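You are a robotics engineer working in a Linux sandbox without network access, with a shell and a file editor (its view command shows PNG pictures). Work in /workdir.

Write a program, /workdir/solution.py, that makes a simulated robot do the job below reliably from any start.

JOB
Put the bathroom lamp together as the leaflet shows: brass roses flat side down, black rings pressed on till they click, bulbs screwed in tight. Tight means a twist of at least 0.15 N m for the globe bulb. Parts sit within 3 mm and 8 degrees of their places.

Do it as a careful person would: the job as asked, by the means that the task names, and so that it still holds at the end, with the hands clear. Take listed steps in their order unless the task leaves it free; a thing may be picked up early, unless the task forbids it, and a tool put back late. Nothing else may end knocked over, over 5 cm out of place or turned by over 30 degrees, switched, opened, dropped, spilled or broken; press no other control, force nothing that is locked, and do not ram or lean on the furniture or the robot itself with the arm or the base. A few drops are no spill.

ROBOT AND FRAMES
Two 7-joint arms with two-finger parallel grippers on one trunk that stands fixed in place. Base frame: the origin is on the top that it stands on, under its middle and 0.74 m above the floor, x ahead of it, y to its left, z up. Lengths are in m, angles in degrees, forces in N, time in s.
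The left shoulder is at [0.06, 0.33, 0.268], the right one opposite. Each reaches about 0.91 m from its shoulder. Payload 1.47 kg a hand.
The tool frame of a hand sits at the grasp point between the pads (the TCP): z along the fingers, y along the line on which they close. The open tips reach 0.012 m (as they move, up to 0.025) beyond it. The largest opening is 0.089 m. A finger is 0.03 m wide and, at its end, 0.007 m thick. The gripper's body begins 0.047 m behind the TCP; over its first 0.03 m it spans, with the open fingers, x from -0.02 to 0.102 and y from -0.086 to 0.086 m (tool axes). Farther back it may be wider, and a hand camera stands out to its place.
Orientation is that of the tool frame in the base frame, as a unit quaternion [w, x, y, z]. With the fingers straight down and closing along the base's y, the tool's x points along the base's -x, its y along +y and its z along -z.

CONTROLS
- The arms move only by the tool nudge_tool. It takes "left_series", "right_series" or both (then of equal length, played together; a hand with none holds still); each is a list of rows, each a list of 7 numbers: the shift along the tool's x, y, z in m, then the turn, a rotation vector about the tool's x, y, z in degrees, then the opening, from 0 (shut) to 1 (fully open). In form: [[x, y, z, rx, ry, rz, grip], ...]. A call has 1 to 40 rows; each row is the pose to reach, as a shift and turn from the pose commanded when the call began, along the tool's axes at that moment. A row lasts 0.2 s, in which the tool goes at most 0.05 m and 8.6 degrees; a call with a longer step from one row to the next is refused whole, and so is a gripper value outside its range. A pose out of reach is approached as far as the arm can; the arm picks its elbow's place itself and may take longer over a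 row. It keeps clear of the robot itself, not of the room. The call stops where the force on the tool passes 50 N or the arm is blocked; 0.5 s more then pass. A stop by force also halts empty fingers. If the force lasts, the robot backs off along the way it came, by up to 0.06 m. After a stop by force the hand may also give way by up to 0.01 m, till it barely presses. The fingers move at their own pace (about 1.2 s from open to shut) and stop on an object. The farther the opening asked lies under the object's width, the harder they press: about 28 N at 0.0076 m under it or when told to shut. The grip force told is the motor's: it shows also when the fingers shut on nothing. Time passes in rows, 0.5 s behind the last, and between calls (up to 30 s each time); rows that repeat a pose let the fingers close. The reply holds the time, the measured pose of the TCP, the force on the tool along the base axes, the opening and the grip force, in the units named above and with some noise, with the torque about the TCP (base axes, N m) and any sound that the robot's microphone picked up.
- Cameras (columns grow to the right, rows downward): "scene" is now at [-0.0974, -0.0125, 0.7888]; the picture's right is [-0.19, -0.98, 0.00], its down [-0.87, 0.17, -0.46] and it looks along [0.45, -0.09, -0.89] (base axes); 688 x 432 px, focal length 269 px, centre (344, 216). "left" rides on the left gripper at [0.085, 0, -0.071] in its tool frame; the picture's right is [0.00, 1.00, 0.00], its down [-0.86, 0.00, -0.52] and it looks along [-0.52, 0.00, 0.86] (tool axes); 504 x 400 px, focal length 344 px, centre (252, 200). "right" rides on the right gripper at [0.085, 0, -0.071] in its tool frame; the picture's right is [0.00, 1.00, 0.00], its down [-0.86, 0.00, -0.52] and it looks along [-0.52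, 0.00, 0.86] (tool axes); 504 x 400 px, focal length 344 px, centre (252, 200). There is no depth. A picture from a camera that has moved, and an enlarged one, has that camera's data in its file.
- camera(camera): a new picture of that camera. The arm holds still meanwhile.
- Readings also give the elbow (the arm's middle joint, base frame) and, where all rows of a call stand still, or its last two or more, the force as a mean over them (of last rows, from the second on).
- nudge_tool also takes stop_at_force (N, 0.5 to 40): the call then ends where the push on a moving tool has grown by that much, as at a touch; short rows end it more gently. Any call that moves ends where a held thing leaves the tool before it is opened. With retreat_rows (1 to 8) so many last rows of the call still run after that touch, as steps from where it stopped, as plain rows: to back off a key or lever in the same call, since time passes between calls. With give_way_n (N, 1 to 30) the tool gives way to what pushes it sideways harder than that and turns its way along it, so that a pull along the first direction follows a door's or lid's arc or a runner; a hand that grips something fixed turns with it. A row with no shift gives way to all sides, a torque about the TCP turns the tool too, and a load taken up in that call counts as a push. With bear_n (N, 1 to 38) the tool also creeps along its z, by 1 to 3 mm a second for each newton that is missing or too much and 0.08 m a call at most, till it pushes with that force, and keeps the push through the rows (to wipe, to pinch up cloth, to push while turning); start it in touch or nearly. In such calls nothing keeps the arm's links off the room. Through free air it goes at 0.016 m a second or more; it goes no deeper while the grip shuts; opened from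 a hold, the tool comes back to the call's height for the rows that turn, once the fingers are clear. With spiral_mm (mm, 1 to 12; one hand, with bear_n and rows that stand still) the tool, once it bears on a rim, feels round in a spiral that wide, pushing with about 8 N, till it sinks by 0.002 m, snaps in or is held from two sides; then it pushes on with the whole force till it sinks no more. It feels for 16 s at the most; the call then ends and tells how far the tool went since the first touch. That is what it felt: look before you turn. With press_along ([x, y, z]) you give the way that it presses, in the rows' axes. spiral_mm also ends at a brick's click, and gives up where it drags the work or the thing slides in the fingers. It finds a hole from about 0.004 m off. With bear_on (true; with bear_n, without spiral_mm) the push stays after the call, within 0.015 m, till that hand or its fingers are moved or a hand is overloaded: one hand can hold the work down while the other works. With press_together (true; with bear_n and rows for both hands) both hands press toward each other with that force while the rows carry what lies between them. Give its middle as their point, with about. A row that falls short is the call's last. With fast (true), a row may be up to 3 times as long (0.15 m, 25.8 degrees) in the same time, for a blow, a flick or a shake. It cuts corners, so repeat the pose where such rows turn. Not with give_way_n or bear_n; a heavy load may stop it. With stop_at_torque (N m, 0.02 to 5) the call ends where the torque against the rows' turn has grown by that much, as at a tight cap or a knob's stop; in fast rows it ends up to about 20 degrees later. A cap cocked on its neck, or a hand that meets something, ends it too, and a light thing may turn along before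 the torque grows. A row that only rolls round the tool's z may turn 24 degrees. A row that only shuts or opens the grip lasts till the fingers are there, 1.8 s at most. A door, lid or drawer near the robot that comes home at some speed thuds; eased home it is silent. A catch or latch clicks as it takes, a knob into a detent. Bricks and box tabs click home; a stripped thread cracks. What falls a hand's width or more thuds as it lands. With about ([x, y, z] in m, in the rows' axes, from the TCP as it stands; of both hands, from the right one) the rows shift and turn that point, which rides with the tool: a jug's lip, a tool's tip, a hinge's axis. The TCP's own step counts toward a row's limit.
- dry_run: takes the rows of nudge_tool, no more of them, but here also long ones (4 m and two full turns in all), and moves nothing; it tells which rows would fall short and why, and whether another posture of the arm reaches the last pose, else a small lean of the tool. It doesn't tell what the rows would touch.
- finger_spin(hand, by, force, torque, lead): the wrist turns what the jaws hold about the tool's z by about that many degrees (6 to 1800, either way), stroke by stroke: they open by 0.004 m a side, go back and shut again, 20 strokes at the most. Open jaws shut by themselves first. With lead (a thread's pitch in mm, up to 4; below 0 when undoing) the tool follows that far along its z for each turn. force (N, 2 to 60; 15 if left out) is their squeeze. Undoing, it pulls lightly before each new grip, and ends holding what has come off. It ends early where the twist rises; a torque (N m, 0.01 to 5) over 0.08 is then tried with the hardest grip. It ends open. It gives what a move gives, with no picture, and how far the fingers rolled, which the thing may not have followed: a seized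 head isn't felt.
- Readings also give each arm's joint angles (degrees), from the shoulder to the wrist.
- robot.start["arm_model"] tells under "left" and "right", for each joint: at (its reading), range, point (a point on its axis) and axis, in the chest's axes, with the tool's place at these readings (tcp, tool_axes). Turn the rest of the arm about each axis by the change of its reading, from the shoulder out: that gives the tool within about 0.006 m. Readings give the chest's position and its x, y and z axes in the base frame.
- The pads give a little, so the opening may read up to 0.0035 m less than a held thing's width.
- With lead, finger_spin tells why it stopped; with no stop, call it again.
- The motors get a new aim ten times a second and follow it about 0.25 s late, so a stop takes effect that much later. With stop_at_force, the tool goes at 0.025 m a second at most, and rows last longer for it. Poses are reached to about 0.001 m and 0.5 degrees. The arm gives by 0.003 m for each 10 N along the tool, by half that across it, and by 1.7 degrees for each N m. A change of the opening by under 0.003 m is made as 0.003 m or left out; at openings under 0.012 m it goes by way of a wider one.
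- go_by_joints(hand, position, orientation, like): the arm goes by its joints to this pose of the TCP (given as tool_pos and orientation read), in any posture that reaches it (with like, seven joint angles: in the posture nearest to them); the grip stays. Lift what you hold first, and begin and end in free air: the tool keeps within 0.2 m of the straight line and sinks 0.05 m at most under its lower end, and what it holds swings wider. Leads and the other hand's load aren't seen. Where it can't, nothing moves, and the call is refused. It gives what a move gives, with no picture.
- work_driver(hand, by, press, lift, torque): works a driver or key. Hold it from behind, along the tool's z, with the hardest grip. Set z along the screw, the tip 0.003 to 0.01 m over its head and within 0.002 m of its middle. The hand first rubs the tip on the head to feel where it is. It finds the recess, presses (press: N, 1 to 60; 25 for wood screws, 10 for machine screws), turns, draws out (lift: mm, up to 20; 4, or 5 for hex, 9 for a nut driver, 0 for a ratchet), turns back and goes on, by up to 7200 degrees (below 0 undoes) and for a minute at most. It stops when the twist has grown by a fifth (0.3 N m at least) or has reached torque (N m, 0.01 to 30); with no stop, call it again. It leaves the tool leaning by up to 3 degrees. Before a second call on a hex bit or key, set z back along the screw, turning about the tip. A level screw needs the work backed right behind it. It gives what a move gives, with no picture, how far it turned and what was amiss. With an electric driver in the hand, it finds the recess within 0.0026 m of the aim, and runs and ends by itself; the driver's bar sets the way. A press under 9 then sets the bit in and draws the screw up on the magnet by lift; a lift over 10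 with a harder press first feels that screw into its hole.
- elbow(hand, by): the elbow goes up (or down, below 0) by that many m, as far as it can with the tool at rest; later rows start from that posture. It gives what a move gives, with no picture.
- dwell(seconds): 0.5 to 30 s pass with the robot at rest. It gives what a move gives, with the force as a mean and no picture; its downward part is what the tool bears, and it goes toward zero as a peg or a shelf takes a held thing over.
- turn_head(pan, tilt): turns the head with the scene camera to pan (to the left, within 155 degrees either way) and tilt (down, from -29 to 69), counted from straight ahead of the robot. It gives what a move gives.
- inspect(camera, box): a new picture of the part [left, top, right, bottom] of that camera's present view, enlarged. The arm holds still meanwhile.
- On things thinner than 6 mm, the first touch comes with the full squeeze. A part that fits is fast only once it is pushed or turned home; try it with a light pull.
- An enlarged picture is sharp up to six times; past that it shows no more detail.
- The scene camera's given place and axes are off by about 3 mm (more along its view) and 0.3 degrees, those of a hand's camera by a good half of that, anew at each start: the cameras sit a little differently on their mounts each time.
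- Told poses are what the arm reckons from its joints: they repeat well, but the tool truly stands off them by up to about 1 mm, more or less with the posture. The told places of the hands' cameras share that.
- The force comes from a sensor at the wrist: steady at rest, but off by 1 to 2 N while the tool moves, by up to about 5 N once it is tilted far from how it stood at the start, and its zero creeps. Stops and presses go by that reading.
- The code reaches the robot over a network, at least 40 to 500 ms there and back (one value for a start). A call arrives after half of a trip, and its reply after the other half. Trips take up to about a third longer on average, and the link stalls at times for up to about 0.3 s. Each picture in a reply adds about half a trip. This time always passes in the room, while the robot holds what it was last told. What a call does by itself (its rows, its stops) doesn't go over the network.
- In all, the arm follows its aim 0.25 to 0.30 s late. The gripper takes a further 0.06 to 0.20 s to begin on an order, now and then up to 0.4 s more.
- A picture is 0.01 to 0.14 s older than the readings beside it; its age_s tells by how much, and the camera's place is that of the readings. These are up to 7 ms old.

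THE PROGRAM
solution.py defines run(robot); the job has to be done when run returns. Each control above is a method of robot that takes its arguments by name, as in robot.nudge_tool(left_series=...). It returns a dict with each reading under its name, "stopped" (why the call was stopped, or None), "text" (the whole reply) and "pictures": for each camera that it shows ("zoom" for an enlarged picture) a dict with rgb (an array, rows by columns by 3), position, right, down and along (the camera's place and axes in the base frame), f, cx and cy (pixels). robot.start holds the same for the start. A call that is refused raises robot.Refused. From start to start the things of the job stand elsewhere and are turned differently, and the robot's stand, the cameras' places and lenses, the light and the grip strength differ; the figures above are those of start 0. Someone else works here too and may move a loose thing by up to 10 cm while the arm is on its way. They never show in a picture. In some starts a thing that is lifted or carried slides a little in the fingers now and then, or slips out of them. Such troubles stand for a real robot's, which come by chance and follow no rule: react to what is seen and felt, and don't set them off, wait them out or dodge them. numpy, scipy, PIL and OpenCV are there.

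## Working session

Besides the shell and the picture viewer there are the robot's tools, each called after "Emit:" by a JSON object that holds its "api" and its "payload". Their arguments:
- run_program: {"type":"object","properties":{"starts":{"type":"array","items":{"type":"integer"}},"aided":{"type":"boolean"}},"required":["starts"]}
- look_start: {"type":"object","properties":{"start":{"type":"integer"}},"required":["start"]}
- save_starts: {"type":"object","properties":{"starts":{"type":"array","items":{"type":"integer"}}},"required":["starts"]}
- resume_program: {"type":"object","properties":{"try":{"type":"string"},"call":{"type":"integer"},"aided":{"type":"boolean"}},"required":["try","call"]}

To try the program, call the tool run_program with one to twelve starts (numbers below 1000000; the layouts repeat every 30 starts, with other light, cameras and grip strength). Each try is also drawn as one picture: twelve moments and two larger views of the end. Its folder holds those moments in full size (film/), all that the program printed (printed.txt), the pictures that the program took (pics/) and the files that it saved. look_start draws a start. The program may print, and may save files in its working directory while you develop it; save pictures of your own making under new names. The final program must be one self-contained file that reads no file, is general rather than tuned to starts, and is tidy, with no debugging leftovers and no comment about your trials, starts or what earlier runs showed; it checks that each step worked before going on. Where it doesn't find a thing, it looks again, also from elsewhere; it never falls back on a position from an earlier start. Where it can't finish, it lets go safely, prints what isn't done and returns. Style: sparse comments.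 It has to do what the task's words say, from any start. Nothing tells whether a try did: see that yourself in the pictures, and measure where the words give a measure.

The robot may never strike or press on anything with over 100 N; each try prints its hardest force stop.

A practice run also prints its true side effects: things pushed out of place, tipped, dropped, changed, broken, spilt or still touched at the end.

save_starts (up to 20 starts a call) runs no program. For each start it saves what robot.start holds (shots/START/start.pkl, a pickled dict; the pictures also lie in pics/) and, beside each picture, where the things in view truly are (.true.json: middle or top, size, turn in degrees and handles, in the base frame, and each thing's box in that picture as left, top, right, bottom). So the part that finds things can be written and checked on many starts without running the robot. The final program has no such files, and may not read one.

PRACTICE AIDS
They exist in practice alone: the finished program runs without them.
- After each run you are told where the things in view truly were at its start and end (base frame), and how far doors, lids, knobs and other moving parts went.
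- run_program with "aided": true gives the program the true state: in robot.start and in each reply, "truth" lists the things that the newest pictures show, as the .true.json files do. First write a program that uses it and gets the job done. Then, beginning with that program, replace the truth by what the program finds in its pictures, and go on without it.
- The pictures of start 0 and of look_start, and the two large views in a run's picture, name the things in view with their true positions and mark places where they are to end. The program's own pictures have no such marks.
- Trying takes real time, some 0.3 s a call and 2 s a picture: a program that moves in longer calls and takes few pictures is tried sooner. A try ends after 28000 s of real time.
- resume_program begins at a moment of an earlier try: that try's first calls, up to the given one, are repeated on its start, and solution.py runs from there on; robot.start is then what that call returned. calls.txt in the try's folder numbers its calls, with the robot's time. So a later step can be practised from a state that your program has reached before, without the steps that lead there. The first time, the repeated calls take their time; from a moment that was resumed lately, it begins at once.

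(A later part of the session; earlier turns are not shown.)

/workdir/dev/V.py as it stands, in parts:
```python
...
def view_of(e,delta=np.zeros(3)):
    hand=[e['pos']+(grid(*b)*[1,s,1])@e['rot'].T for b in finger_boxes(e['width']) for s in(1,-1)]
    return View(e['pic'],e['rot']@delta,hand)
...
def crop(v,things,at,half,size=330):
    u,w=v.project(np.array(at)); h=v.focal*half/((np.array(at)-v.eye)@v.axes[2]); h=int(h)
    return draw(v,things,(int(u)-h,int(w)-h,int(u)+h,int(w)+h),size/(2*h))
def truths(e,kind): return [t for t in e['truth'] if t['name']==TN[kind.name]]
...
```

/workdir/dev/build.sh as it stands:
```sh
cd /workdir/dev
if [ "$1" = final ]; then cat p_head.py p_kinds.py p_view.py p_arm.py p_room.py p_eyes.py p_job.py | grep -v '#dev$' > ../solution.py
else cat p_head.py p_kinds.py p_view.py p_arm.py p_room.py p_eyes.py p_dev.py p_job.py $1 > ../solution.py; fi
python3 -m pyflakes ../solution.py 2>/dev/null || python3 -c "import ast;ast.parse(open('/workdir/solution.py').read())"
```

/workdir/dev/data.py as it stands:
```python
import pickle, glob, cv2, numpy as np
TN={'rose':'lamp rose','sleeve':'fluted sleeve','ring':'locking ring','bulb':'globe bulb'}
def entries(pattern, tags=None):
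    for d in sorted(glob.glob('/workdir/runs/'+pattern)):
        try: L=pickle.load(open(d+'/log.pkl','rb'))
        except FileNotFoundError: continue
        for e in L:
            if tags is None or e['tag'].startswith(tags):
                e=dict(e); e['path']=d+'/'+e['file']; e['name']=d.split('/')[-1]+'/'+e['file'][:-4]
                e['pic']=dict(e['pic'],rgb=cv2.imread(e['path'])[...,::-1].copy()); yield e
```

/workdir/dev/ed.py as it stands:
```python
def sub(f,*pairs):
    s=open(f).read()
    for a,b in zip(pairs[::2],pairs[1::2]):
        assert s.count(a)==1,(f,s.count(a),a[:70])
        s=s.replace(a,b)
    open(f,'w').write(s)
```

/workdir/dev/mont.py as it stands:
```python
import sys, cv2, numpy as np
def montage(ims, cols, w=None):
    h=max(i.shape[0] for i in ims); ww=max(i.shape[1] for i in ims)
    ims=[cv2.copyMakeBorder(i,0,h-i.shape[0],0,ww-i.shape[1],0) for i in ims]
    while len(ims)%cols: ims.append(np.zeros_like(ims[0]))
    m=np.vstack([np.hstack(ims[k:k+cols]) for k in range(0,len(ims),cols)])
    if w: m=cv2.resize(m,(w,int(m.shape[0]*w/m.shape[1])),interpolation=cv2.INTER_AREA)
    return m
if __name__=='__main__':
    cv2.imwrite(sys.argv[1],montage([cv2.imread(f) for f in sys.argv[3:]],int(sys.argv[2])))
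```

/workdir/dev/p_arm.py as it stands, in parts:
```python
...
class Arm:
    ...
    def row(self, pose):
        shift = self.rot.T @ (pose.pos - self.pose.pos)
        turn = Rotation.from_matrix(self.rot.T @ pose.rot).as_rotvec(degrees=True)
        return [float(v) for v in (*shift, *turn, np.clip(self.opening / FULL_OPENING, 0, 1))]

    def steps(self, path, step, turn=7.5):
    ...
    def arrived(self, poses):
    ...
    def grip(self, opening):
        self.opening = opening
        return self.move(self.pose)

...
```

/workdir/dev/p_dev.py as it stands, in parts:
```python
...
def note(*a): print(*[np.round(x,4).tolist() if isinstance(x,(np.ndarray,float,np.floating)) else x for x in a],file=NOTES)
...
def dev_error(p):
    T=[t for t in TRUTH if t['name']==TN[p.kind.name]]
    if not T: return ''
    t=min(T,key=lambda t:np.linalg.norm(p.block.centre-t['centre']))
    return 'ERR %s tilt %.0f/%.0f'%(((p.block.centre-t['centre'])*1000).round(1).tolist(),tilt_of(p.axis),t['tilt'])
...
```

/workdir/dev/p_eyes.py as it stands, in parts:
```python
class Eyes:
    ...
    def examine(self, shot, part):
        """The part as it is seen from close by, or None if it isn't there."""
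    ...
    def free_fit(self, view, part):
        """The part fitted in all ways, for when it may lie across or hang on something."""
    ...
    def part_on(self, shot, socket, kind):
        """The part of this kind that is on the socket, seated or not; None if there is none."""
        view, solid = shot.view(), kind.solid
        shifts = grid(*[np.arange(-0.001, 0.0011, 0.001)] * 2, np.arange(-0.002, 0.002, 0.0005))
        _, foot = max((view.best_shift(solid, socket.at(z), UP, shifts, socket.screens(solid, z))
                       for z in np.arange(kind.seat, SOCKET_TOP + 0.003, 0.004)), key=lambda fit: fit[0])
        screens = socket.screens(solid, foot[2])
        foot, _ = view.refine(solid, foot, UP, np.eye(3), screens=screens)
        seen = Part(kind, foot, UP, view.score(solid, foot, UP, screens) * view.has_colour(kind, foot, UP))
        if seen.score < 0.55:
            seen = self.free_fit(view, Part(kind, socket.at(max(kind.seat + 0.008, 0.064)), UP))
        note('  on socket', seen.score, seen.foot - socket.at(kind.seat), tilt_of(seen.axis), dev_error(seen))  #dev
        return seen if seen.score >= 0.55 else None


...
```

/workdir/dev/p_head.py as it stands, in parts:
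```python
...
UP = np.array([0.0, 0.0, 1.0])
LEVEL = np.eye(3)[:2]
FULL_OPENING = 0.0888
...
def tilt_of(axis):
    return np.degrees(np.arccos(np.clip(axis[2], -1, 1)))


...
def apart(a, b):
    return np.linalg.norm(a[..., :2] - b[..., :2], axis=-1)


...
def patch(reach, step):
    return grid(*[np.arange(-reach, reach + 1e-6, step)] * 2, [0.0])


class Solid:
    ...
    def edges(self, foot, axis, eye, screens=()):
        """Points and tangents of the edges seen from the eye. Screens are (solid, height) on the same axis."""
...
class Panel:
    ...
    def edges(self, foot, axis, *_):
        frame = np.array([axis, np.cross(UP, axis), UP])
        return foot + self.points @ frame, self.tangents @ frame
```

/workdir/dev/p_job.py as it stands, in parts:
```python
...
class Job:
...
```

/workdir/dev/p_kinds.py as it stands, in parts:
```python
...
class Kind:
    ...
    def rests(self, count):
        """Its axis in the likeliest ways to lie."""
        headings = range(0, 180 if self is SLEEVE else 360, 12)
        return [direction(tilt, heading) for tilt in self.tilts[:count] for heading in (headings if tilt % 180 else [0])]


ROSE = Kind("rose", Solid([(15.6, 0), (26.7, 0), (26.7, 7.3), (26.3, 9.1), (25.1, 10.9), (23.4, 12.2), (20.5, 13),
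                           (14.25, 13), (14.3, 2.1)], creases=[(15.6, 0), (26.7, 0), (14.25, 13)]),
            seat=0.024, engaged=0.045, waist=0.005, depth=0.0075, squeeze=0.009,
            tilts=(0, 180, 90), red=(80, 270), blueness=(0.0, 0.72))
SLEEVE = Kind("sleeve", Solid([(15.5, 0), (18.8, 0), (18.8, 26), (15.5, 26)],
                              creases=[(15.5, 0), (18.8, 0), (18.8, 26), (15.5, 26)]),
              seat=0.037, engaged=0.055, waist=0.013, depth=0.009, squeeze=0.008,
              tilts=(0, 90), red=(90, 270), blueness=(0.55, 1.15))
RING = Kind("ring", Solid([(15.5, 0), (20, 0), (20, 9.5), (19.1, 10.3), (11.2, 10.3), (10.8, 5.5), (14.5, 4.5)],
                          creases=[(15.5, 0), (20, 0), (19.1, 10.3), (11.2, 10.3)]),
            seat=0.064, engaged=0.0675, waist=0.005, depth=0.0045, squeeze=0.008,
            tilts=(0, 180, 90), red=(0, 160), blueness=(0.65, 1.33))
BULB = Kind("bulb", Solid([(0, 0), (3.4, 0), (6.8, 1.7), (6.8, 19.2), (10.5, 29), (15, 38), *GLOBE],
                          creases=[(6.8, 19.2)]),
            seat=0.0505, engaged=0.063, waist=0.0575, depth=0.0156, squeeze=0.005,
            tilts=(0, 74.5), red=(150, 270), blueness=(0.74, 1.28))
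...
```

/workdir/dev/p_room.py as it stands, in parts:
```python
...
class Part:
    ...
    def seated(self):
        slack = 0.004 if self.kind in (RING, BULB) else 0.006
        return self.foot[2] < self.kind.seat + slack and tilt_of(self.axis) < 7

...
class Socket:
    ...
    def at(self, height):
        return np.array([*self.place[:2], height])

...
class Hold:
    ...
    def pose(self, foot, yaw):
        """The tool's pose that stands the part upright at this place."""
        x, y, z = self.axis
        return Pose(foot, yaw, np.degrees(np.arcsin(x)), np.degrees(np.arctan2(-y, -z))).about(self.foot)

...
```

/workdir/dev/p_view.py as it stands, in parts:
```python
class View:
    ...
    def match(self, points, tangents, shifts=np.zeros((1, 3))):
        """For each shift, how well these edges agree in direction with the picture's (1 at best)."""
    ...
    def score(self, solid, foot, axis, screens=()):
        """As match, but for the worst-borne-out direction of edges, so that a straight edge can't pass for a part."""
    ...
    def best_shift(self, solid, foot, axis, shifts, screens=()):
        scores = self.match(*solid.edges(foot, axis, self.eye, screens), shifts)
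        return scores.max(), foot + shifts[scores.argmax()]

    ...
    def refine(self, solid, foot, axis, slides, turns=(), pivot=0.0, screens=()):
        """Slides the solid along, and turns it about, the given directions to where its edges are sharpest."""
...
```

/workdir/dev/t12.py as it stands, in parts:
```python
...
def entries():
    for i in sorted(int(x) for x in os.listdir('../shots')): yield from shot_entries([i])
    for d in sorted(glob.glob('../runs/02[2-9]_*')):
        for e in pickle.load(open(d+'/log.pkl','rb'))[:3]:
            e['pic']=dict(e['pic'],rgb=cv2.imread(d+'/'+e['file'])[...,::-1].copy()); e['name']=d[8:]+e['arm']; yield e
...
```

```bash
cd /workdir/runs; sed -n '/PROVOKE/,$p' 026_start17/out.txt | grep -v "^  \[d\|tipped\|press\|  socket" | cut -c1-260
```

```text
ROSE PROVOKE flip
 stance left cost 2.6977 angles [218.0, 0.0, 0.0] turn 225 wrist 0.3341 open 0.0694 via 0 z 0.118 t 51.3
  examine [0.92, 0.74] [0.468, 0.2761, 0.005] [0.0, 0.0, 1.0] ERR [-1.0, -0.9, -0.5] tilt 0/0
  gripped 0.0536 27.4 [0.2, -0.1, 0.2]
 stance right cost 0.295 angles [-77.0, 0.0, 0.0] turn 145 wrist 0.431 open 0.0444 via 0 z 0.113 t 102.8
ROSE RECOVER 117.7
 stance right cost 0.0291 angles [-84.0, 0.0, 0.0] turn 125 wrist 0.3694 open 0.0888 via 0 z 0.14 t 118.7
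  on socket 0.0 [0.0024, 0.0004, 0.035] 16.8559 ERR [141.1, -176.8, 58.2] tilt 17/180
 stance right cost 0.2875 angles [-144.0, 0.0, 0.0] turn 185 wrist 0.3694 open 0.0888 via 0 z 0.14 t 121.6
  on socket 0.0 [-0.0009, -0.0019, 0.0367] 8.7068 ERR [139.4, -180.3, 60.1] tilt 9/180
 stance left cost 0.1174 angles [100.0, 20.0, 0.0] turn 137 wrist 0.3223 open 0.0888 via 0 z 0.3542 t 106.8
scan rose 0.89@0.249,0.140/180 | sleeve  | ring  | bulb 
 stance left cost 1.1754 angles [90.0, 0.0, 0.0] turn 135 wrist 0.1919 open 0.0694 via 0 z 0.113 t 132.1
  examine [0.81, 0.66] [0.2491, 0.139, 0.013] [0.0, 0.0, -1.0] ERR [-0.9, 0.0, -0.5] tilt 180/180
  gripped 0.0531 27.4 [0.0, 0.5, 0.1]
  hold 0.7351 [-0.0, 0.0007, -0.0009] free 0.7266 [0.0001, 0.0005, -0.0007] 0.8993 ERR [-1.0, 1.5, -1.5] tilt 90/90
 stance right cost 0.2169 angles [-104.0, -0.0, 0.0] turn 145 wrist 0.3639 open 0.0444 via 0 z 0.123 t 177.0
  hold 0.8393 [-0.0, 0.0001, -0.0003] free 0.837 [-0.0001, 0.0002, -0.0002] 0.8895 ERR [0.2, 0.1, 0.5] tilt 0/0
  inserted 0.0002 [0.2, -0.3, 0.3]
  on socket 0.9233 [0.0007, 0.0005, 0.0012] 0.0 ERR [0.7, 0.5, 0.7] tilt 0/0
SLEEVE PROVOKE (60, 0.06)
 stance left cost 0.9512 angles [140.0, 0.0, 0.0] turn 135 wrist 0.3365 open 0.0536 via 0 z 0.1231 t 180.7
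  examine [0.77, 0.41, 0.37, 0.45] [0.4713, 0.3609, 0.005] [0.0, 0.0, 1.0] ERR [-1.7, -1.1, -0.0] tilt 0/0
  gripped 0.0384 23.3 [-0.1, 0.1, -0.1]
 stance left cost 0.1613 angles [80.0, 60.0, 0.0] turn 125 wrist 0.1723 open 0.0296 via 0 z 0.14 t 208.8
SLEEVE RECOVER 217.8
 stance left cost 0.0205 angles [77.0, 0.0, 0.0] turn 125 wrist 0.426 open 0.0888 via 0 z 0.14 t 218.8
  on socket 0.2365 [-0.0013, -0.0029, 0.0262] 20.3385 
 stance left cost 0.2875 angles [137.0, 0.0, 0.0] turn 185 wrist 0.426 open 0.0888 via 0 z 0.14 t 222.4
  on socket 0.0 [0.0015, -0.0014, 0.0238] 24.3435 
 stance left cost 0.1092 angles [100.0, 20.0, 0.0] turn 137 wrist 0.3221 open 0.0888 via 0 z 0.3542 t 225.8
scan rose  | sleeve 0.94@0.262,0.186 | ring  | bulb 
 stance left cost 0.9511 angles [100.0, 0.0, 0.0] turn 135 wrist 0.1724 open 0.0536 via 0 z 0.1181 t 229.2
  examine [0.81, 0.0, 0.0, 0.0] [0.2625, 0.1853, 0.0] [0.0, 0.0, 1.0] 
  gripped 0.0389 23.2 [-0.1, 0.2, 0.2]
 stance left cost 0.0322 angles [87.0, -0.0, 0.0] turn 135 wrist 0.4227 open 0.0296 via 0 z 0.1281 t 253.4
  hold 0.5361 [0.0, 0.0005, -0.0009] free 0.6572 [0.0016, 0.0002, -0.0023] 0.0 ERR [-0.3, -0.8, 1.4] tilt 0/180
  push 0 0.0013 [0.0001, 0.0002, -0.0397] [0.1, 0.1, 0.7] False
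  on socket 0.6714 [-0.0001, -0.0004, 0.0013] 0.0 ERR [-1.4, -1.4, 1.3] tilt 0/180
RING PROVOKE flip
 stance right cost 1.4761 angles [-93.0, 0.0, 0.0] turn 95 wrist 0.3502 open 0.056 via 0 z 0.1199 t 198.6
  examine [0.88, 0.0] [0.4854, -0.3152, 0.005] [0.0, 0.0, 1.0] ERR [0.4, -1.2, 0.2] tilt 0/0
  gripped 0.0399 24.8 [0.3, -0.4, 0.2]
 stance left cost 0.297 angles [66.0, 0.0, 0.0] turn 135 wrist 0.4496 open 0.032 via 0 z 0.1149 t 311.4
RING RECOVER 325.0
 stance left cost 0.0388 angles [67.0, 0.0, 0.0] turn 115 wrist 0.4258 open 0.0888 via 0 z 0.1443 t 326.8
  on socket 0.0 [-0.0066, -0.0055, 0.0077] 16.2726 ERR [133.4, 115.1, 71.7] tilt 16/180
 stance left cost 0.2625 angles [127.0, 0.0, 0.0] turn 175 wrist 0.4258 open 0.0888 via 0 z 0.1443 t 329.7
  on socket 0.4949 [-0.0001, 0.0082, -0.004] 36.1048 ERR [137.5, 126.4, 59.2] tilt 36/180
 stance right cost 0.1076 angles [-103.0, 20.0, 0.0] turn 136 wrist 0.3194 open 0.0888 via 0 z 0.3542 t 314.0
scan rose  | sleeve  | ring 0.97@0.252,-0.161 | bulb 
 stance right cost 1.3077 angles [-94.0, 0.0, -0.0] turn 135 wrist 0.1796 open 0.056 via 0 z 0.1149 t 341.3
  examine [0.94, 0.67] [0.2515, -0.1608, 0.0103] [0.0, 0.0, -1.0] ERR [0.5, 0.2, 0.1] tilt 180/180
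 stance right cost 1.0834 angles [-94.0, 0.0, -0.0] turn 135 wrist 0.1795 open 0.056 via 0 z 0.1149 t 348.4
  examine [0.94, 0.67] [0.2516, -0.1607, 0.0103] [0.0, 0.0, -1.0] ERR [0.6, 0.3, 0.2] tilt 180/180
  gripped 0.0403 27.3 [-0.1, -0.3, 0.5]
  hold 0.5865 [-0.0, 0.0008, 0.0014] free 0.6194 [0.0017, 0.0007, -0.0004] 0.32 ERR [0.6, 0.5, -0.6] tilt 90/91
 stance left cost 0.2336 angles [87.0, -0.0, 0.0] turn 135 wrist 0.4249 open 0.032 via 0 z 0.1249 t 389.0
  hold 0.7174 [-0.0, 0.0005, -0.0022] free 0.766 [-0.0011, 0.0005, -0.0013] 0.4216 ERR [-0.9, -3.0, 2.9] tilt 0/1
  push 0 0.0059 [0.0009, -0.0018, -0.0081] [-1.1, -0.6, 0.4] False
  push 0 0.0035 [0.0006, -0.0019, -0.0106] [-3.0, -1.1, 0.4] False
  on socket 0.8458 [0.0006, -0.0014, 0.0038] 0.0 ERR [-1.0, -1.5, 2.9] tilt 0/0
 stance left cost 0.0126 angles [87.0, 0.0, 0.0] turn 135 wrist 0.4266 open 0.022 via 0 z 0.1493 t 405.9
  on socket 0.8246 [-0.0001, -0.0014, 0.0025] 0.0 ERR [-0.7, -1.5, 2.7] tilt 0/0
BULB PROVOKE (40, 0.08)
 stance right cost 0.9576 angles [-137.0, 0.0, 0.0] turn 125 wrist 0.2754 open 0.0612 via 0 z 0.1602 t 392.9
  examine [0.85, 0.2, 0.21, 0.23] [0.399, -0.4022, 0.005] [0.0, 0.0, 1.0] ERR [0.0, -1.2, 0.0] tilt 0/0
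  gripped 0.0443 16.5 [0.1, -0.2, 0.4]
 stance right cost 0.197 angles [-73.0, 40.0, 0.0] turn 115 wrist 0.1617 open 0.0402 via 0 z 0.16 t 434.2
BULB RECOVER 442.3
 stance right cost 0.0387 angles [-74.0, 0.0, 0.0] turn 115 wrist 0.3851 open 0.0888 via 0 z 0.2006 t 443.3
  on socket 0.0 [0.0012, 0.0121, 0.017] 8.2349 ERR [140.6, 129.0, 90.1] tilt 8/74
 stance right cost 0.2625 angles [-134.0, 0.0, 0.0] turn 175 wrist 0.3851 open 0.0888 via 0 z 0.2006 t 446.3
  on socket -0.0 [0.0087, 0.0061, 0.0094] 7.701 ERR [146.1, 125.7, 82.6] tilt 8/74
 stance right cost 0.092 angles [-103.0, 20.0, 0.0] turn 136 wrist 0.3195 open 0.0888 via 0 z 0.3542 t 449.4
scan rose  | sleeve  | ring  | bulb 0.79@0.250,-0.180/74
 stance right cost 4.9444 angles [-87.0, 0.0, 0.0] turn 125 wrist 0.1663 open 0.0612 via 0 z 0.1203 t 452.3
  examine [0.82, 0.82, 0.82, 0.41] [0.243, -0.1251, 0.0072] [0.117, -0.9565, 0.2672] ERR [0.7, -1.4, 0.9] tilt 74/74
  gripped 0.0443 16.3 [0.0, -0.3, 0.6]
 stance right cost 0.2534 angles [-44.0, -74.0, -13.0] turn 86 wrist 0.3676 open 0.0402 via 0 z 0.1595 t 479.1
  hold 0.5472 [0.0007, -0.0002, 0.0002] free 0.5308 [0.0009, -0.0002, -0.0005] 0.8386 ERR [0.2, -0.8, -0.1] tilt 49/49
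  push 0 0.0088 [-0.0003, 0.0002, -0.0187] [-0.6, -0.9, 0.5] False
 stance right cost 0.113 angles [-54.0, 0.0, 0.0] turn 95 wrist 0.3861 open 0.0888 via 0 z 0.2006 t 490.8
  on socket 0.9018 [-0.0005, 0.0003, 0.0097] 0.0 ERR [0.6, -0.2, 1.3] tilt 0/0
 stance right cost 0.0875 angles [-54.0, 0.0, 0.0] turn 95 wrist 0.3784 open 0.065 via 0 z 0.1754 t 495.4
  spin  720.0 [0.3906, -0.0398, 0.1198] []
  spin the twist at the wrist rose to the torque asked for 344.0 [0.3909, -0.0402, 0.1182] []
  on socket 0.9469 [0.0004, -0.0002, 0.0008] 0.0 ERR [1.5, -0.6, 0.4] tilt 0/0
END [] 588.9
```

```bash
cd /workdir/dev; cat > exp_2.py <<'EOF'


DROP = [False]
_move, _complete, _carry = Arm.move, Job.complete, Job.carry_to
_rng = np.random.default_rng()
def move(self, *path, **kw):
    if DROP[0] == 'now' and self.hold and len(path) > 2:
        DROP[0] = False
        poses = self.steps(path, 0.04)
        k = int(_rng.uniform(0.1, 0.95) * len(poses)); poses = poses[:min(k + 2, 20)]
        rows = [self.row(p) for p in poses]
        for r in rows[-3:]: r[6] = min(1.0, r[6] + 0.35)
        self.opening = rows[-1][6] * FULL_OPENING
        self.reply = self.robot.nudge_tool(**{f"{self.name}_series": rows}); self.arrived([self.pose, *poses])
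        self.grip(self.opening); self.hold = None
        note('DROPPED at', self.pose.pos)
        return False
    return _move(self, *path, **kw)
def complete(self, kind, socket):
    DROP[0] = True
    _complete(self, kind, socket)
def carry(self, arm, socket):
    if DROP[0]: DROP[0] = 'now'
    return _carry(self, arm, socket)
Arm.move, Job.complete, Job.carry_to = move, complete, carry
EOF
python3 - <<'EOF'
from ed import sub
sub('p_room.py',"slack = 0.004 if self.kind in (RING, BULB) else 0.006","slack = 0.004 if self.kind is BULB else 0.006")
sub('p_eyes.py','''        if seen.score < 0.55:
            seen = self.free_fit(view, Part(kind, socket.at(max(kind.seat + 0.008, 0.064)), UP))
        note('  on socket', seen.score, seen.foot - socket.at(kind.seat), tilt_of(seen.axis), dev_error(seen))  #dev
        return seen if seen.score >= 0.55 else None''','''        note('  on socket', seen.score, seen.foot - socket.at(kind.seat), dev_error(seen))  #dev
        if seen.score > 0.55:
            return seen
        seen = self.free_fit(view, Part(kind, socket.at(max(kind.seat + 0.008, 0.064)), UP))
        note('  askew', seen.score, seen.foot - socket.at(kind.seat), tilt_of(seen.axis), dev_error(seen))  #dev
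        return seen if seen.score > 0.6 else None''')
EOF
cat > rec.sh <<'EOF'
cd /workdir/runs; for d in $1; do echo == $d; grep -E "^(END|TROUBLE|ROSE|SLEEVE|RING|BULB|DROPPED)|!!|swinging|examine.*tilt [0-9]+/[1-9]|askew" $d/out.txt | grep -v "row 1 (.* hand): the held thing left\|stopped on its way" | sed -E 's/^(ROSE|SLEEVE|RING|BULB) .* t /\1 /; s/  examine \[([0-9.]+)[^]]*\] (\[[^]]*\]) \[[^]]*\]/  ex \1 \2/' | cut -c1-${2:-200}; done
EOF
sh build.sh exp_2.py
```

```text
(no output)
```

Emit:
{"api": "run_program", "payload": {"starts": [12,13], "aided": true}}

```text
start 12: the program ran to its end; ended at 1945 s after 607 calls; force stops 0; side effects: none; picture: runs/027_start12/film.png
truly, at the start (base frame, m): lamp bar middle [0.349, 0.116, 0.035], turned 144.0 degrees; lamp rose middle [0.285, 0.396, 0.012], turned -99.0 degrees; fluted sleeve middle [0.298, 0.48, 0.018], turned -99.0 degrees; lamp rose middle [0.372, 0.382, 0.012], turned -99.0 degrees; fluted sleeve middle [0.385, 0.467, 0.018], turned -99.0 degrees; lamp rose middle [0.459, 0.369, 0.012], turned -99.0 degrees; fluted sleeve middle [0.472, 0.454, 0.018], turned -99.0 degrees; locking ring middle [0.282, -0.185, 0.01], turned -90.0 degrees; globe bulb middle [0.282, -0.27, 0.045], turned -90.0 degrees; locking ring middle [0.37, -0.185, 0.01], turned -90.0 degrees; globe bulb middle [0.37, -0.27, 0.045], turned -90.0 degrees; locking ring middle [0.458, -0.185, 0.01], turned -90.0 degrees; globe bulb middle [0.458, -0.27, 0.045], turned -90.0 degrees; bathroom lamp leaflet middle [0.617, 0.08, 0.133], turned -90.0 degrees; blue bulb tray middle [0.37, -0.23, 0.011], turned -90.0 degrees; blue sleeve tray middle [0.378, 0.422, 0.006], turned -99.0 degrees
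truly, at the end (base frame, m): 
Not done: the sleeve on the socket at [0.26 0.18], and what goes on it: no sleeve was found within reach

start 13: the program ran to its end; ended at 3755 s after 876 calls; force stops 0; side effects: none; picture: runs/027_start13/film.png
truly, at the start (base frame, m): lamp bar middle [0.29, -0.01, 0.035], turned -74.0 degrees; lamp rose middle [0.197, 0.271, 0.012], turned -91.0 degrees; fluted sleeve middle [0.199, 0.356, 0.018], turned -91.0 degrees; lamp rose middle [0.285, 0.268, 0.012], turned -91.0 degrees; fluted sleeve middle [0.287, 0.353, 0.018], turned -91.0 degrees; lamp rose middle [0.373, 0.266, 0.012], turned -91.0 degrees; fluted sleeve middle [0.375, 0.351, 0.018], turned -91.0 degrees; locking ring middle [0.185, -0.299, 0.01], turned -94.0 degrees; globe bulb middle [0.178, -0.383, 0.045], turned -94.0 degrees; locking ring middle [0.272, -0.305, 0.01], turned -94.0 degrees; globe bulb middle [0.266, -0.39, 0.045], turned -94.0 degrees; locking ring middle [0.36, -0.312, 0.01], turned -94.0 degrees; globe bulb middle [0.354, -0.396, 0.045], turned -94.0 degrees; bathroom lamp leaflet middle [0.517, -0.02, 0.133], turned -90.0 degrees; blue bulb tray middle [0.269, -0.35, 0.011], turned -94.0 degrees; blue sleeve tray middle [0.286, 0.308, 0.006], turned -91.0 degrees
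truly, at the end (base frame, m): lamp bar middle [0.29, -0.01, 0.035], turned -74.0 degrees; lamp rose middle [0.259, 0.095, 0.031], turned 86.0 degrees; lamp rose middle [0.29, -0.011, 0.031], turned -114.0 degrees; fluted sleeve middle [0.29, -0.01, 0.05], turned 51.0 degrees; locking ring middle [0.29, -0.01, 0.069], turned -53.0 degrees; locking ring middle [0.259, 0.095, 0.069], turned -52.0 degrees; globe bulb middle [0.403, 0.119, 0.017], turned -99.0 degrees; blue bulb tray middle [0.269, -0.35, 0.011], turned -94.0 degrees; blue sleeve tray middle [0.286, 0.308, 0.006], turned -91.0 degrees
Not done: the bulb on the socket at [ 0.32 -0.12], and what goes on it: no bulb was found within reach
```

```bash
cd /workdir/dev; sh rec.sh '027_*' 240
```

```text
== 027_start12
ROSE 56.5
DROPPED at [0.4544, 0.3177, 0.123]
ROSE 118.3
DROPPED at [0.3328, 0.1687, 0.123]
  askew 0.0 [-0.0015, 0.0038, 0.0348] 9.2629 ERR [-88.6, 67.5, 34.3] tilt 9/0
  askew 0.0 [0.0019, 0.0029, 0.0291] 13.5094 ERR [-86.5, 66.2, 28.4] tilt 14/0
ROSE 176.9
DROPPED at [0.2438, 0.2324, 0.123]
  askew 0.0 [0.002, 0.0022, 0.0335] 9.7985 ERR [-22.8, -88.3, 56.9] tilt 10/180
  askew 0.0 [0.0009, 0.002, 0.0295] 1.3314 ERR [-23.0, -87.9, 53.0] tilt 1/180
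  ex 0.89 [0.2855, 0.2695, 0.013] ERR [0.5, -0.5, -0.5] tilt 180/180
SLEEVE 274.4
DROPPED at [0.4358, 0.1449, 0.1281]
  askew 0.2971 [0.0025, -0.0029, 0.0242] 23.4747 ERR [25.3, -211.1, 53.1] tilt 23/90
  askew 0.0 [0.0064, 0.0047, 0.0056] 32.0444 ERR [23.0, -203.3, 33.6] tilt 32/90
SLEEVE 351.4
DROPPED at [0.3367, 0.2095, 0.1281]
  askew 0.3824 [-0.0007, 0.0004, 0.0171] 33.0125 ERR [-86.1, 58.2, 15.0] tilt 33/0
  askew 0.0 [-0.0, 0.001, 0.0171] 34.0225 ERR [-92.8, 60.4, 14.8] tilt 34/0
  ex 0.79 [0.2949, 0.3634, 0.005] ERR [0.9, 0.4, -0.0] tilt 0/180
SLEEVE 419.6
  ex 0.63 [0.4089, 0.2468, 0.0188] ERR [1.4, -0.4, -1.2] tilt 90/90
DROPPED at [0.3824, 0.2435, 0.1279]
TROUBLE no sleeve was found within reach t 441.2 [0.425, 0.2793, 0.3542]
TROUBLE no sleeve was found within reach t 456.3 [0.3997, 0.3288, 0.3542]
RING 456.3
DROPPED at [0.4435, -0.0391, 0.125]
  askew 0.3209 [0.0063, 0.007, 0.0067] 25.5172 
  askew 0.4294 [-0.0046, 0.008, 0.0062] 9.6477 
RING 540.4
DROPPED at [0.3646, -0.0075, 0.1246]
BULB 602.9
DROPPED at [0.45, -0.1544, 0.1651]
  askew 0.0 [-0.0066, -0.0296, 0.017] 24.5439 
  askew 0.2016 [-0.0012, 0.0271, 0.0126] 20.392 
TROUBLE a bulb didn't stay on its socket t 903.3 [0.4386, 0.0528, 0.2006]
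  askew 0.2035 [-0.0044, 0.0267, 0.0129] 20.5113 
  askew 0.0 [-0.0054, -0.0256, 0.0223] 19.596 
  askew 0.2902 [0.0025, 0.0023, 0.012] 8.6791 
TROUBLE a bulb didn't stay on its socket t 1362.2 [0.4386, 0.0528, 0.2006]
  askew 0.315 [0.0066, 0.017, 0.0185] 24.164 
  askew 0.0 [-0.0017, 0.0098, 0.0189] 11.3758 
  askew 0.0 [-0.0109, 0.0013, 0.0116] 9.4435 
TROUBLE a bulb didn't stay on its socket t 1504.8 [0.4386, 0.0528, 0.2006]
  askew 0.0 [-0.0109, 0.0017, 0.0114] 9.2661 
  askew -0.0 [0.0042, 0.003, 0.009] 7.6647 
  ex 0.75 [0.5083, 0.1321, 0.0072] ERR [1.0, 0.5, 0.9] tilt 74/74
TROUBLE a bulb doesn't sit in the fingers t 1561.4 [0.3855, 0.0562, 0.1595]
  askew -0.0 [0.0061, 0.0041, 0.0133] 6.7943 ERR [-26.8, -74.4, 86.6] tilt 7/74
  askew 0.0 [0.0086, -0.0094, 0.0114] 9.4248 ERR [-25.9, -84.2, 84.4] tilt 9/74
  ex 0.82 [0.5027, 0.1476, 0.0072] ERR [0.8, 0.9, 0.9] tilt 74/74
BULB 1744.7
DROPPED at [0.3515, 0.0625, 0.1652]
  askew 0.0 [-0.0045, 0.0101, 0.0184] 8.0612 ERR [-87.5, 75.1, 17.5] tilt 8/0
  askew 0.0 [-0.0087, 0.0055, 0.0122] 9.2202 
END ['the sleeve on the socket at [0.26 0.18], and what goes on it: no sleeve was found within reach'] 1944.7
== 027_start13
ROSE 51.7
DROPPED at [0.3455, 0.0317, 0.123]
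ROSE 110.1
DROPPED at [0.2888, 0.1192, 0.123]
ROSE 156.6
DROPPED at [0.2833, 0.1477, 0.1275]
  askew 0.3056 [0.0004, 0.0029, 0.0353] 9.3308 ERR [-18.1, -63.3, 43.7] tilt 9/40
  askew 0.0 [-0.0023, 0.002, 0.0367] 9.2015 ERR [-20.1, -63.9, 45.1] tilt 9/40
  ex 0.55 [0.2751, 0.1581, 0.0144] ERR [-1.1, -1.4, -1.5] tilt 21/40
  ex 0.64 [0.2762, 0.158, 0.0178] ERR [-0.3, 1.0, 0.7] tilt 41/40
  ex 0.65 [0.2774, 0.162, 0.0199] ERR [0.7, 3.9, 3.6] tilt 29/40
SLEEVE 225.5
DROPPED at [0.356, 0.1631, 0.1288]
  ex 0.48 [0.4021, 0.2282, 0.0238] ERR [-1.2, -0.7, -1.2] tilt 90/90
TROUBLE a sleeve is no longer where it was t 265.4 [0.3896, 0.2343, 0.1313]
  ex 0.5 [0.4023, 0.2283, 0.0238] ERR [-1.0, -0.5, -1.2] tilt 90/90
TROUBLE a sleeve is no longer where it was t 286.7 [0.3892, 0.2338, 0.1313]
  ex 0.42 [0.4022, 0.2284, 0.0238] ERR [-1.1, -0.5, -1.2] tilt 90/90
TROUBLE a sleeve is no longer where it was t 306.7 [0.3894, 0.2339, 0.1313]
  ex 0.51 [0.4025, 0.2282, 0.0238] ERR [-0.8, -0.7, -1.2] tilt 90/90
TROUBLE the left arm can't bring a sleeve to its socket t 337.3 [0.3888, 0.232, 0.1359]
  ex 0.67 [0.4005, 0.2224, 0.0238] ERR [-0.5, -0.2, -0.2] tilt 90/90
TROUBLE the left arm can't bring a sleeve to its socket t 377.1 [0.3953, 0.2351, 0.1365]
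  ex 0.6 [0.4063, 0.229, 0.0238] ERR [-0.9, -0.3, -0.2] tilt 90/90
  !! [135.0, 47.0, -73.7, 116.7, -155.2, -16.8, 34.6] ["left hand out of reach, approached as far as the arm can: row 4 (row 4: the arm would meet the robot's body; short by 0.006 m and 3.0 degrees)"]
SLEEVE 449.3
DROPPED at [0.3003, 0.0433, 0.1281]
  askew 0.1948 [-0.0001, -0.0036, 0.0264] 17.1329 ERR [-35.0, 100.8, 25.8] tilt 17/180
  askew 0.0 [-0.0011, -0.0001, 0.0189] 26.6723 ERR [-28.0, 101.3, 17.5] tilt 27/180
SLEEVE 514.2
DROPPED at [0.2098, 0.1655, 0.1304]
  askew 0.0 [0.001, -0.0016, 0.0218] 31.2684 ERR [-25.3, 99.3, 19.9] tilt 31/0
  askew 0.4028 [0.0011, -0.0013, 0.0215] 29.0691 ERR [-31.3, 98.6, 19.9] tilt 29/0
RING 581.8
DROPPED at [0.3438, -0.2406, 0.1249]
RING 640.2
DROPPED at [0.2985, -0.0647, 0.1249]
  askew 0.0 [-0.0029, 0.0075, -0.0009] 18.158 
  askew 0.0 [0.0005, 0.0023, 0.0039] 7.8778 
RING 739.8
DROPPED at [0.3053, -0.1688, 0.1292]
  askew 0.0 [0.0037, 0.0027, 0.0041] 17.3972 ERR [32.2, -102.8, 4.1] tilt 17/0
  askew 0.0 [0.0005, 0.0038, 0.0062] 10.9123 ERR [29.9, -102.8, 6.2] tilt 11/0
BULB 806.7
DROPPED at [0.3164, -0.177, 0.1652]
  ex 0.52 [0.3504, -0.2874, 0.0072] ERR [2.3, 0.3, -4.1] tilt 74/90
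  askew 0.3275 [-0.0128, -0.0001, 0.0101] 11.4217 ERR [-12.1, 21.1, 10.8] tilt 11/77
  askew 0.0209 [0.0054, 0.0126, 0.0093] 6.0567 ERR [15.4, -3.4, 10.7] tilt 6/77
  askew 0.0 [-0.0099, -0.0102, 0.0171] 6.0094 ERR [3.4, -18.6, 18.5] tilt 6/77
TROUBLE a bulb didn't stay on its socket t 1557.0 [0.2599, 0.0948, 0.2006]
  askew 0.0091 [0.0233, 0.0129, 0.0155] 23.676 ERR [-0.3, -9.4, 12.7] tilt 24/78
  askew 0.1094 [-0.0056, 0.0294, 0.0157] 26.4016 ERR [-3.9, -4.0, 13.0] tilt 26/75
TROUBLE a bulb doesn't go home t 3091.4 [0.2597, 0.094, 0.1906]
  askew 0.1174 [0.0021, 0.0126, 0.0112] 16.0875 ERR [23.9, 6.6, 11.1] tilt 16/72
  askew 0.6266 [-0.0092, 0.0095, -0.0109] 13.884 ERR [13.7, 7.0, -10.5] tilt 14/72
  askew 0.0 [-0.0081, 0.0094, 0.0157] 15.1345 ERR [-140.9, -16.2, 87.9] tilt 15/74
  askew -0.0 [-0.0128, 0.0062, 0.0212] 9.9791 ERR [-150.8, -22.8, 94.2] tilt 10/74
TROUBLE a bulb didn't stay on its socket t 3405.7 [0.2599, 0.0948, 0.2006]
  askew -0.0 [-0.0151, -0.0015, 0.0272] 10.2791 ERR [-153.2, -20.7, 100.1] tilt 10/74
  askew 0.0 [0.0009, 0.0106, 0.0116] 7.86 ERR [-143.5, -19.0, 84.7] tilt 8/74
BULB 3572.8
DROPPED at [0.2597, -0.1742, 0.1647]
  ex 0.82 [0.2327, 0.0003, 0.0072] ERR [0.6, -0.3, 0.9] tilt 74/74
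BULB 3729.1
TROUBLE no bulb was found within reach t 3729.1 [0.2898, -0.0104, 0.1906]
TROUBLE no bulb was found within reach t 3733.1 [0.2373, -0.0288, 0.3542]
END ['the bulb on the socket at [ 0.32 -0.12], and what goes on it: no bulb was found within reach'] 3754.6
```

```bash
cd /workdir/runs; sed -n '/^SLEEVE.*t 419.6/,/^RING.*456.3/p' 027_start12/out.txt | cut -c1-210; echo ...; sed -n '/^BULB.*t 602.9/,/t 1362.2/p' 027_start12/out.txt | grep -v "^  \[d.*look_at" | cut -c1-190 | head -70
```

```text
SLEEVE [0.2603, 0.1827, 0.024] t 419.6
 stance left cost 6.2968 angles [36.0, -15.0, 0.0] turn 49 wrist 0.2511 open 0.0536 via 0 z 0.1234 t 421.0
  [d043 aim_at]
  examine [0.63, 0.63, 0.63, 0.14] [0.4089, 0.2468, 0.0188] [0.8044, 0.5941, 0.0] ERR [1.4, -0.4, -1.2] tilt 90/90
  gripped 0.0376 27.0 [0.2, -0.7, -0.2]
 stance left cost 0.6085 angles [39.0, 75.0, -0.0] turn 72 wrist 0.374 open 0.0296 via 0 z 0.1169 t 433.6
DROPPED at [0.3824, 0.2435, 0.1279]
TROUBLE the left arm was stopped on its way t 436.7 [0.3824, 0.2435, 0.1279]
 stance left cost 0.2122 angles [40.0, 20.0, 0.0] turn 48 wrist 0.4909 open 0.0888 via 0 z 0.3542 t 437.8
  [d044 look_down_on]
scan rose  | sleeve 0.68@0.598,0.318 | ring 0.86@0.459,-0.184 0.85@0.282,-0.183 0.80@0.369,-0.184 | bulb 0.95@0.458,-0.269 0.95@0.283,-0.269 0.73@0.369,-0.269
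TROUBLE no sleeve was found within reach t 441.2 [0.425, 0.2793, 0.3542]
 stance left cost 0.4556 angles [117.0, 20.0, 0.0] turn 117 wrist 0.3906 open 0.0888 via 0 z 0.3542 t 441.2
  [d045 look_down_on]
scan rose  | sleeve 0.72@0.600,0.317 | ring 0.86@0.459,-0.184 0.85@0.282,-0.183 0.80@0.369,-0.184 | bulb 0.95@0.458,-0.269 0.95@0.283,-0.269 0.73@0.369,-0.269
TROUBLE no sleeve was found within reach t 456.3 [0.3997, 0.3288, 0.3542]
RING [0.4395, 0.0519, 0.024] t 456.3
...
BULB [0.4383, 0.0525, 0.024] t 602.9
 stance right cost 1.1211 angles [-136.0, 0.0, 0.0] turn 145 wrist 0.33 open 0.0612 via 0 z 0.1602 t 604.4
  [d060 aim_at]
  examine [0.84, 0.15, 0.2, 0.29] [0.4587, -0.2689, 0.005] [0.0, 0.0, 1.0] 
  gripped 0.0446 16.7 [-0.1, 0.4, -0.2]
 stance right cost 0.136 angles [-90.0, -0.0, -0.0] turn 135 wrist 0.4715 open 0.0402 via 0 z 0.1652 t 619.7
DROPPED at [0.45, -0.1544, 0.1651]
TROUBLE the right arm was stopped on its way t 622.5 [0.45, -0.1544, 0.1651]
 stance right cost 0.0159 angles [-111.0, 20.0, 0.0] turn 129 wrist 0.4072 open 0.0888 via 0 z 0.3542 t 622.5
  [d061 look_down_on]
scan rose  | sleeve 0.72@0.600,0.317 | ring 0.81@0.282,-0.184 | bulb 0.94@0.370,-0.269 0.78@0.431,-0.184/74 0.73@0.282,-0.269
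 stance right cost 5.3489 angles [-74.0, 0.0, 0.0] turn 95 wrist 0.3233 open 0.0612 via 0 z 0.1253 t 625.5
  [d062 aim_at]
  examine [0.89, 0.89, 0.89, 0.5] [0.4549, -0.2336, 0.0122] [-0.4088, 0.8726, 0.2672] 
  gripped 0.0439 16.7 [0.1, 0.5, -0.3]
 stance right cost 0.1622 angles [-110.0, 72.0, 28.0] turn 154 wrist 0.3808 open 0.0402 via 0 z 0.1595 t 657.7
  [d063 carry_to]
  hold 0.6291 [-0.0, -0.0004, 0.0] free 0.8205 [0.0098, 0.0, 0.0223] 23.6861 
  socket 0.8796 [0.0002, 0.0002, 0.04] 
 stance right cost 0.0683 angles [-90.0, 50.0, 13.0] turn 134 wrist 0.4037 open 0.0402 via 0 z 0.1641 t 661.1
  [d064 carry_to]
  hold 0.821 [-0.0, 0.0001, 0.0] free 0.8961 [0.0081, -0.0027, 0.0082] 11.6161 
  socket 0.8981 [0.0002, 0.0001, 0.0] 
  inserted -0.0008 [1.3, -1.1, 0.7]
 stance right cost 0.0125 angles [-90.0, 0.0, 0.0] turn 135 wrist 0.4802 open 0.0888 via 0 z 0.2006 t 671.9
  on socket 0.7476 [-0.0002, 0.0007, -0.0153] 
 stance right cost 0.0125 angles [-90.0, 0.0, 0.0] turn 135 wrist 0.4692 open 0.065 via 0 z 0.1504 t 675.4
  spin  720.0 [0.4389, 0.0503, 0.1082] []
  spin  720.0 [0.4401, 0.0503, 0.1141] []
  spin  720.0 [0.4396, 0.0516, 0.1162] []
  spin  720.0 [0.441, 0.053, 0.118] []
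  on socket 0.0548 [0.0012, -0.0005, 0.0051] 
  askew 0.0 [-0.0066, -0.0296, 0.017] 24.5439 
 stance right cost 0.388 angles [-100.0, 0.0, 0.0] turn 145 wrist 0.4802 open 0.0888 via 0 z 0.2006 t 896.9
  on socket 0.1274 [0.0017, 0.0094, 0.012] 
  askew 0.2016 [-0.0012, 0.0271, 0.0126] 20.392 
TROUBLE a bulb didn't stay on its socket t 903.3 [0.4386, 0.0528, 0.2006]
  on socket 0.2105 [0.0017, 0.0012, -0.0004] 
  askew 0.2035 [-0.0044, 0.0267, 0.0129] 20.5113 
 stance right cost 0.3781 angles [-40.0, 0.0, 0.0] turn 85 wrist 0.4802 open 0.0888 via 0 z 0.2006 t 904.8
  on socket 0.699 [-0.0006, 0.0004, -0.0145] 
 stance right cost 0.1371 angles [-50.0, 0.0, 0.0] turn 95 wrist 0.4693 open 0.065 via 0 z 0.1511 t 908.6
  spin  720.0 [0.4365, 0.0543, 0.1048] []
  spin  720.0 [0.4362, 0.0537, 0.1212] []
  spin  720.0 [0.4361, 0.0524, 0.1217] []
  spin  720.0 [0.4376, 0.0519, 0.1235] []
  on socket 0.7055 [-0.0006, 0.0002, -0.0154] 
 stance right cost 0.2531 angles [-120.0, 0.0, 0.0] turn 165 wrist 0.4692 open 0.065 via 0 z 0.1503 t 1133.3
  spin  720.0 [0.4378, 0.0501, 0.1056] []
  spin  720.0 [0.439, 0.0482, 0.1074] []
  spin  720.0 [0.4378, 0.0499, 0.1162] []
  spin  720.0 [0.44, 0.0496, 0.1204] []
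  on socket 0.0 [-0.0009, -0.0006, 0.0229] 
  askew 0.0 [-0.0054, -0.0256, 0.0223] 19.596 
 stance right cost 0.5713 angles [-220.0, 0.0, 0.0] turn 265 wrist 0.4802 open 0.0888 via 0 z 0.2006 t 1357.3
  on socket 0.215 [-0.0008, -0.0034, 0.0076] 
  askew 0.2902 [0.0025, 0.0023, 0.012] 8.6791 
TROUBLE a bulb didn't stay on its socket t 1362.2 [0.4386, 0.0528, 0.2006]
```

```bash
cd /workdir/dev; cat > show.py <<'EOF'
import sys,glob,cv2
from mont import montage
d=sys.argv[1]; ims=[]
for n in sys.argv[3:]:
    f=glob.glob(f'/workdir/runs/{d}/d{int(n):03d}_*.png')[0]; im=cv2.imread(f)
    cv2.putText(im,f.split('/')[-1][:-4],(4,18),0,.6,(0,0,255),2); ims.append(im)
cols=int(sys.argv[2]); cv2.imwrite('/workdir/dev/o.png',montage(ims,cols,w=min(1400,504*cols)))
EOF
python3 show.py 027_start12 4 43 44 62 63 64 65 66 68
```

```text
(no output)
```

View /workdir/dev/o.png

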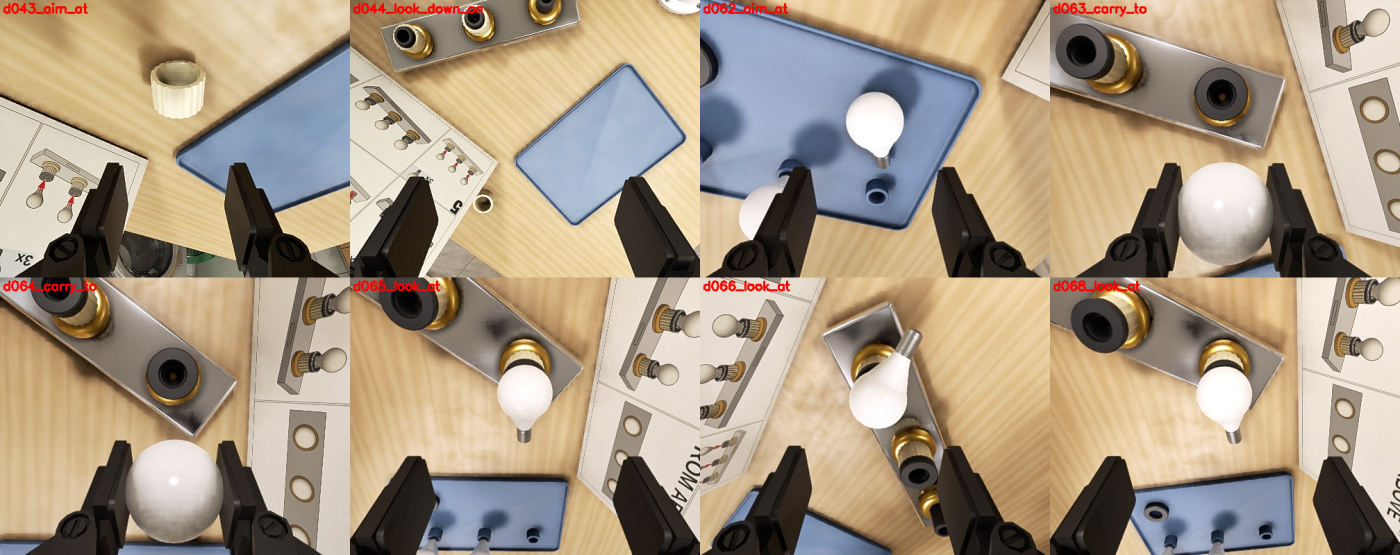

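```bash
cd /workdir/dev; cat > t15.py <<'EOF'
from V import *
import V; V.note=lambda *a:None; V.dev_error=lambda p:''
ims=[]; S=[]
for e in entries('027_*',('aim_at','carry_to')):
    for t in truths(e,SLEEVE):
        if 80<t['tilt']<100 and apart(np.array(t['centre']),e['pos'])<0.04 and e['tag']=='aim_at':
            v=view_of(e,e['delta']); c=np.array(t['centre'])
            fits=[]
            for a in SLEEVE.rests(2)[1:]:
                s,f=v.best_shift(SLEEVE.solid,c-0.013*a,a,patch(.003,.001)); f,a=v.refine(SLEEVE.solid,f,a,LEVEL,[UP],0.013)
                fits.append((v.score(SLEEVE.solid,f,a),f,a))
            s,f,a=max(fits,key=lambda x:x[0]); print(e['name'],round(s,2),v.match(*SLEEVE.solid.edges(f,a,v.eye)).round(2))
            ims.append(crop(v,[(SLEEVE.solid,f,a)],c,0.033,300))
cv2.imwrite('o.png',montage(ims,4))
EOF
python3 t15.py
```

```text
027_start12/d043_aim_at 0.66 [0.75]
027_start13/d030_aim_at 0.6 [0.77]
027_start13/d032_aim_at 0.53 [0.75]
027_start13/d034_aim_at 0.55 [0.75]
027_start13/d036_aim_at 0.61 [0.78]
027_start13/d038_aim_at 0.67 [0.8]
027_start13/d040_aim_at 0.59 [0.83]
```

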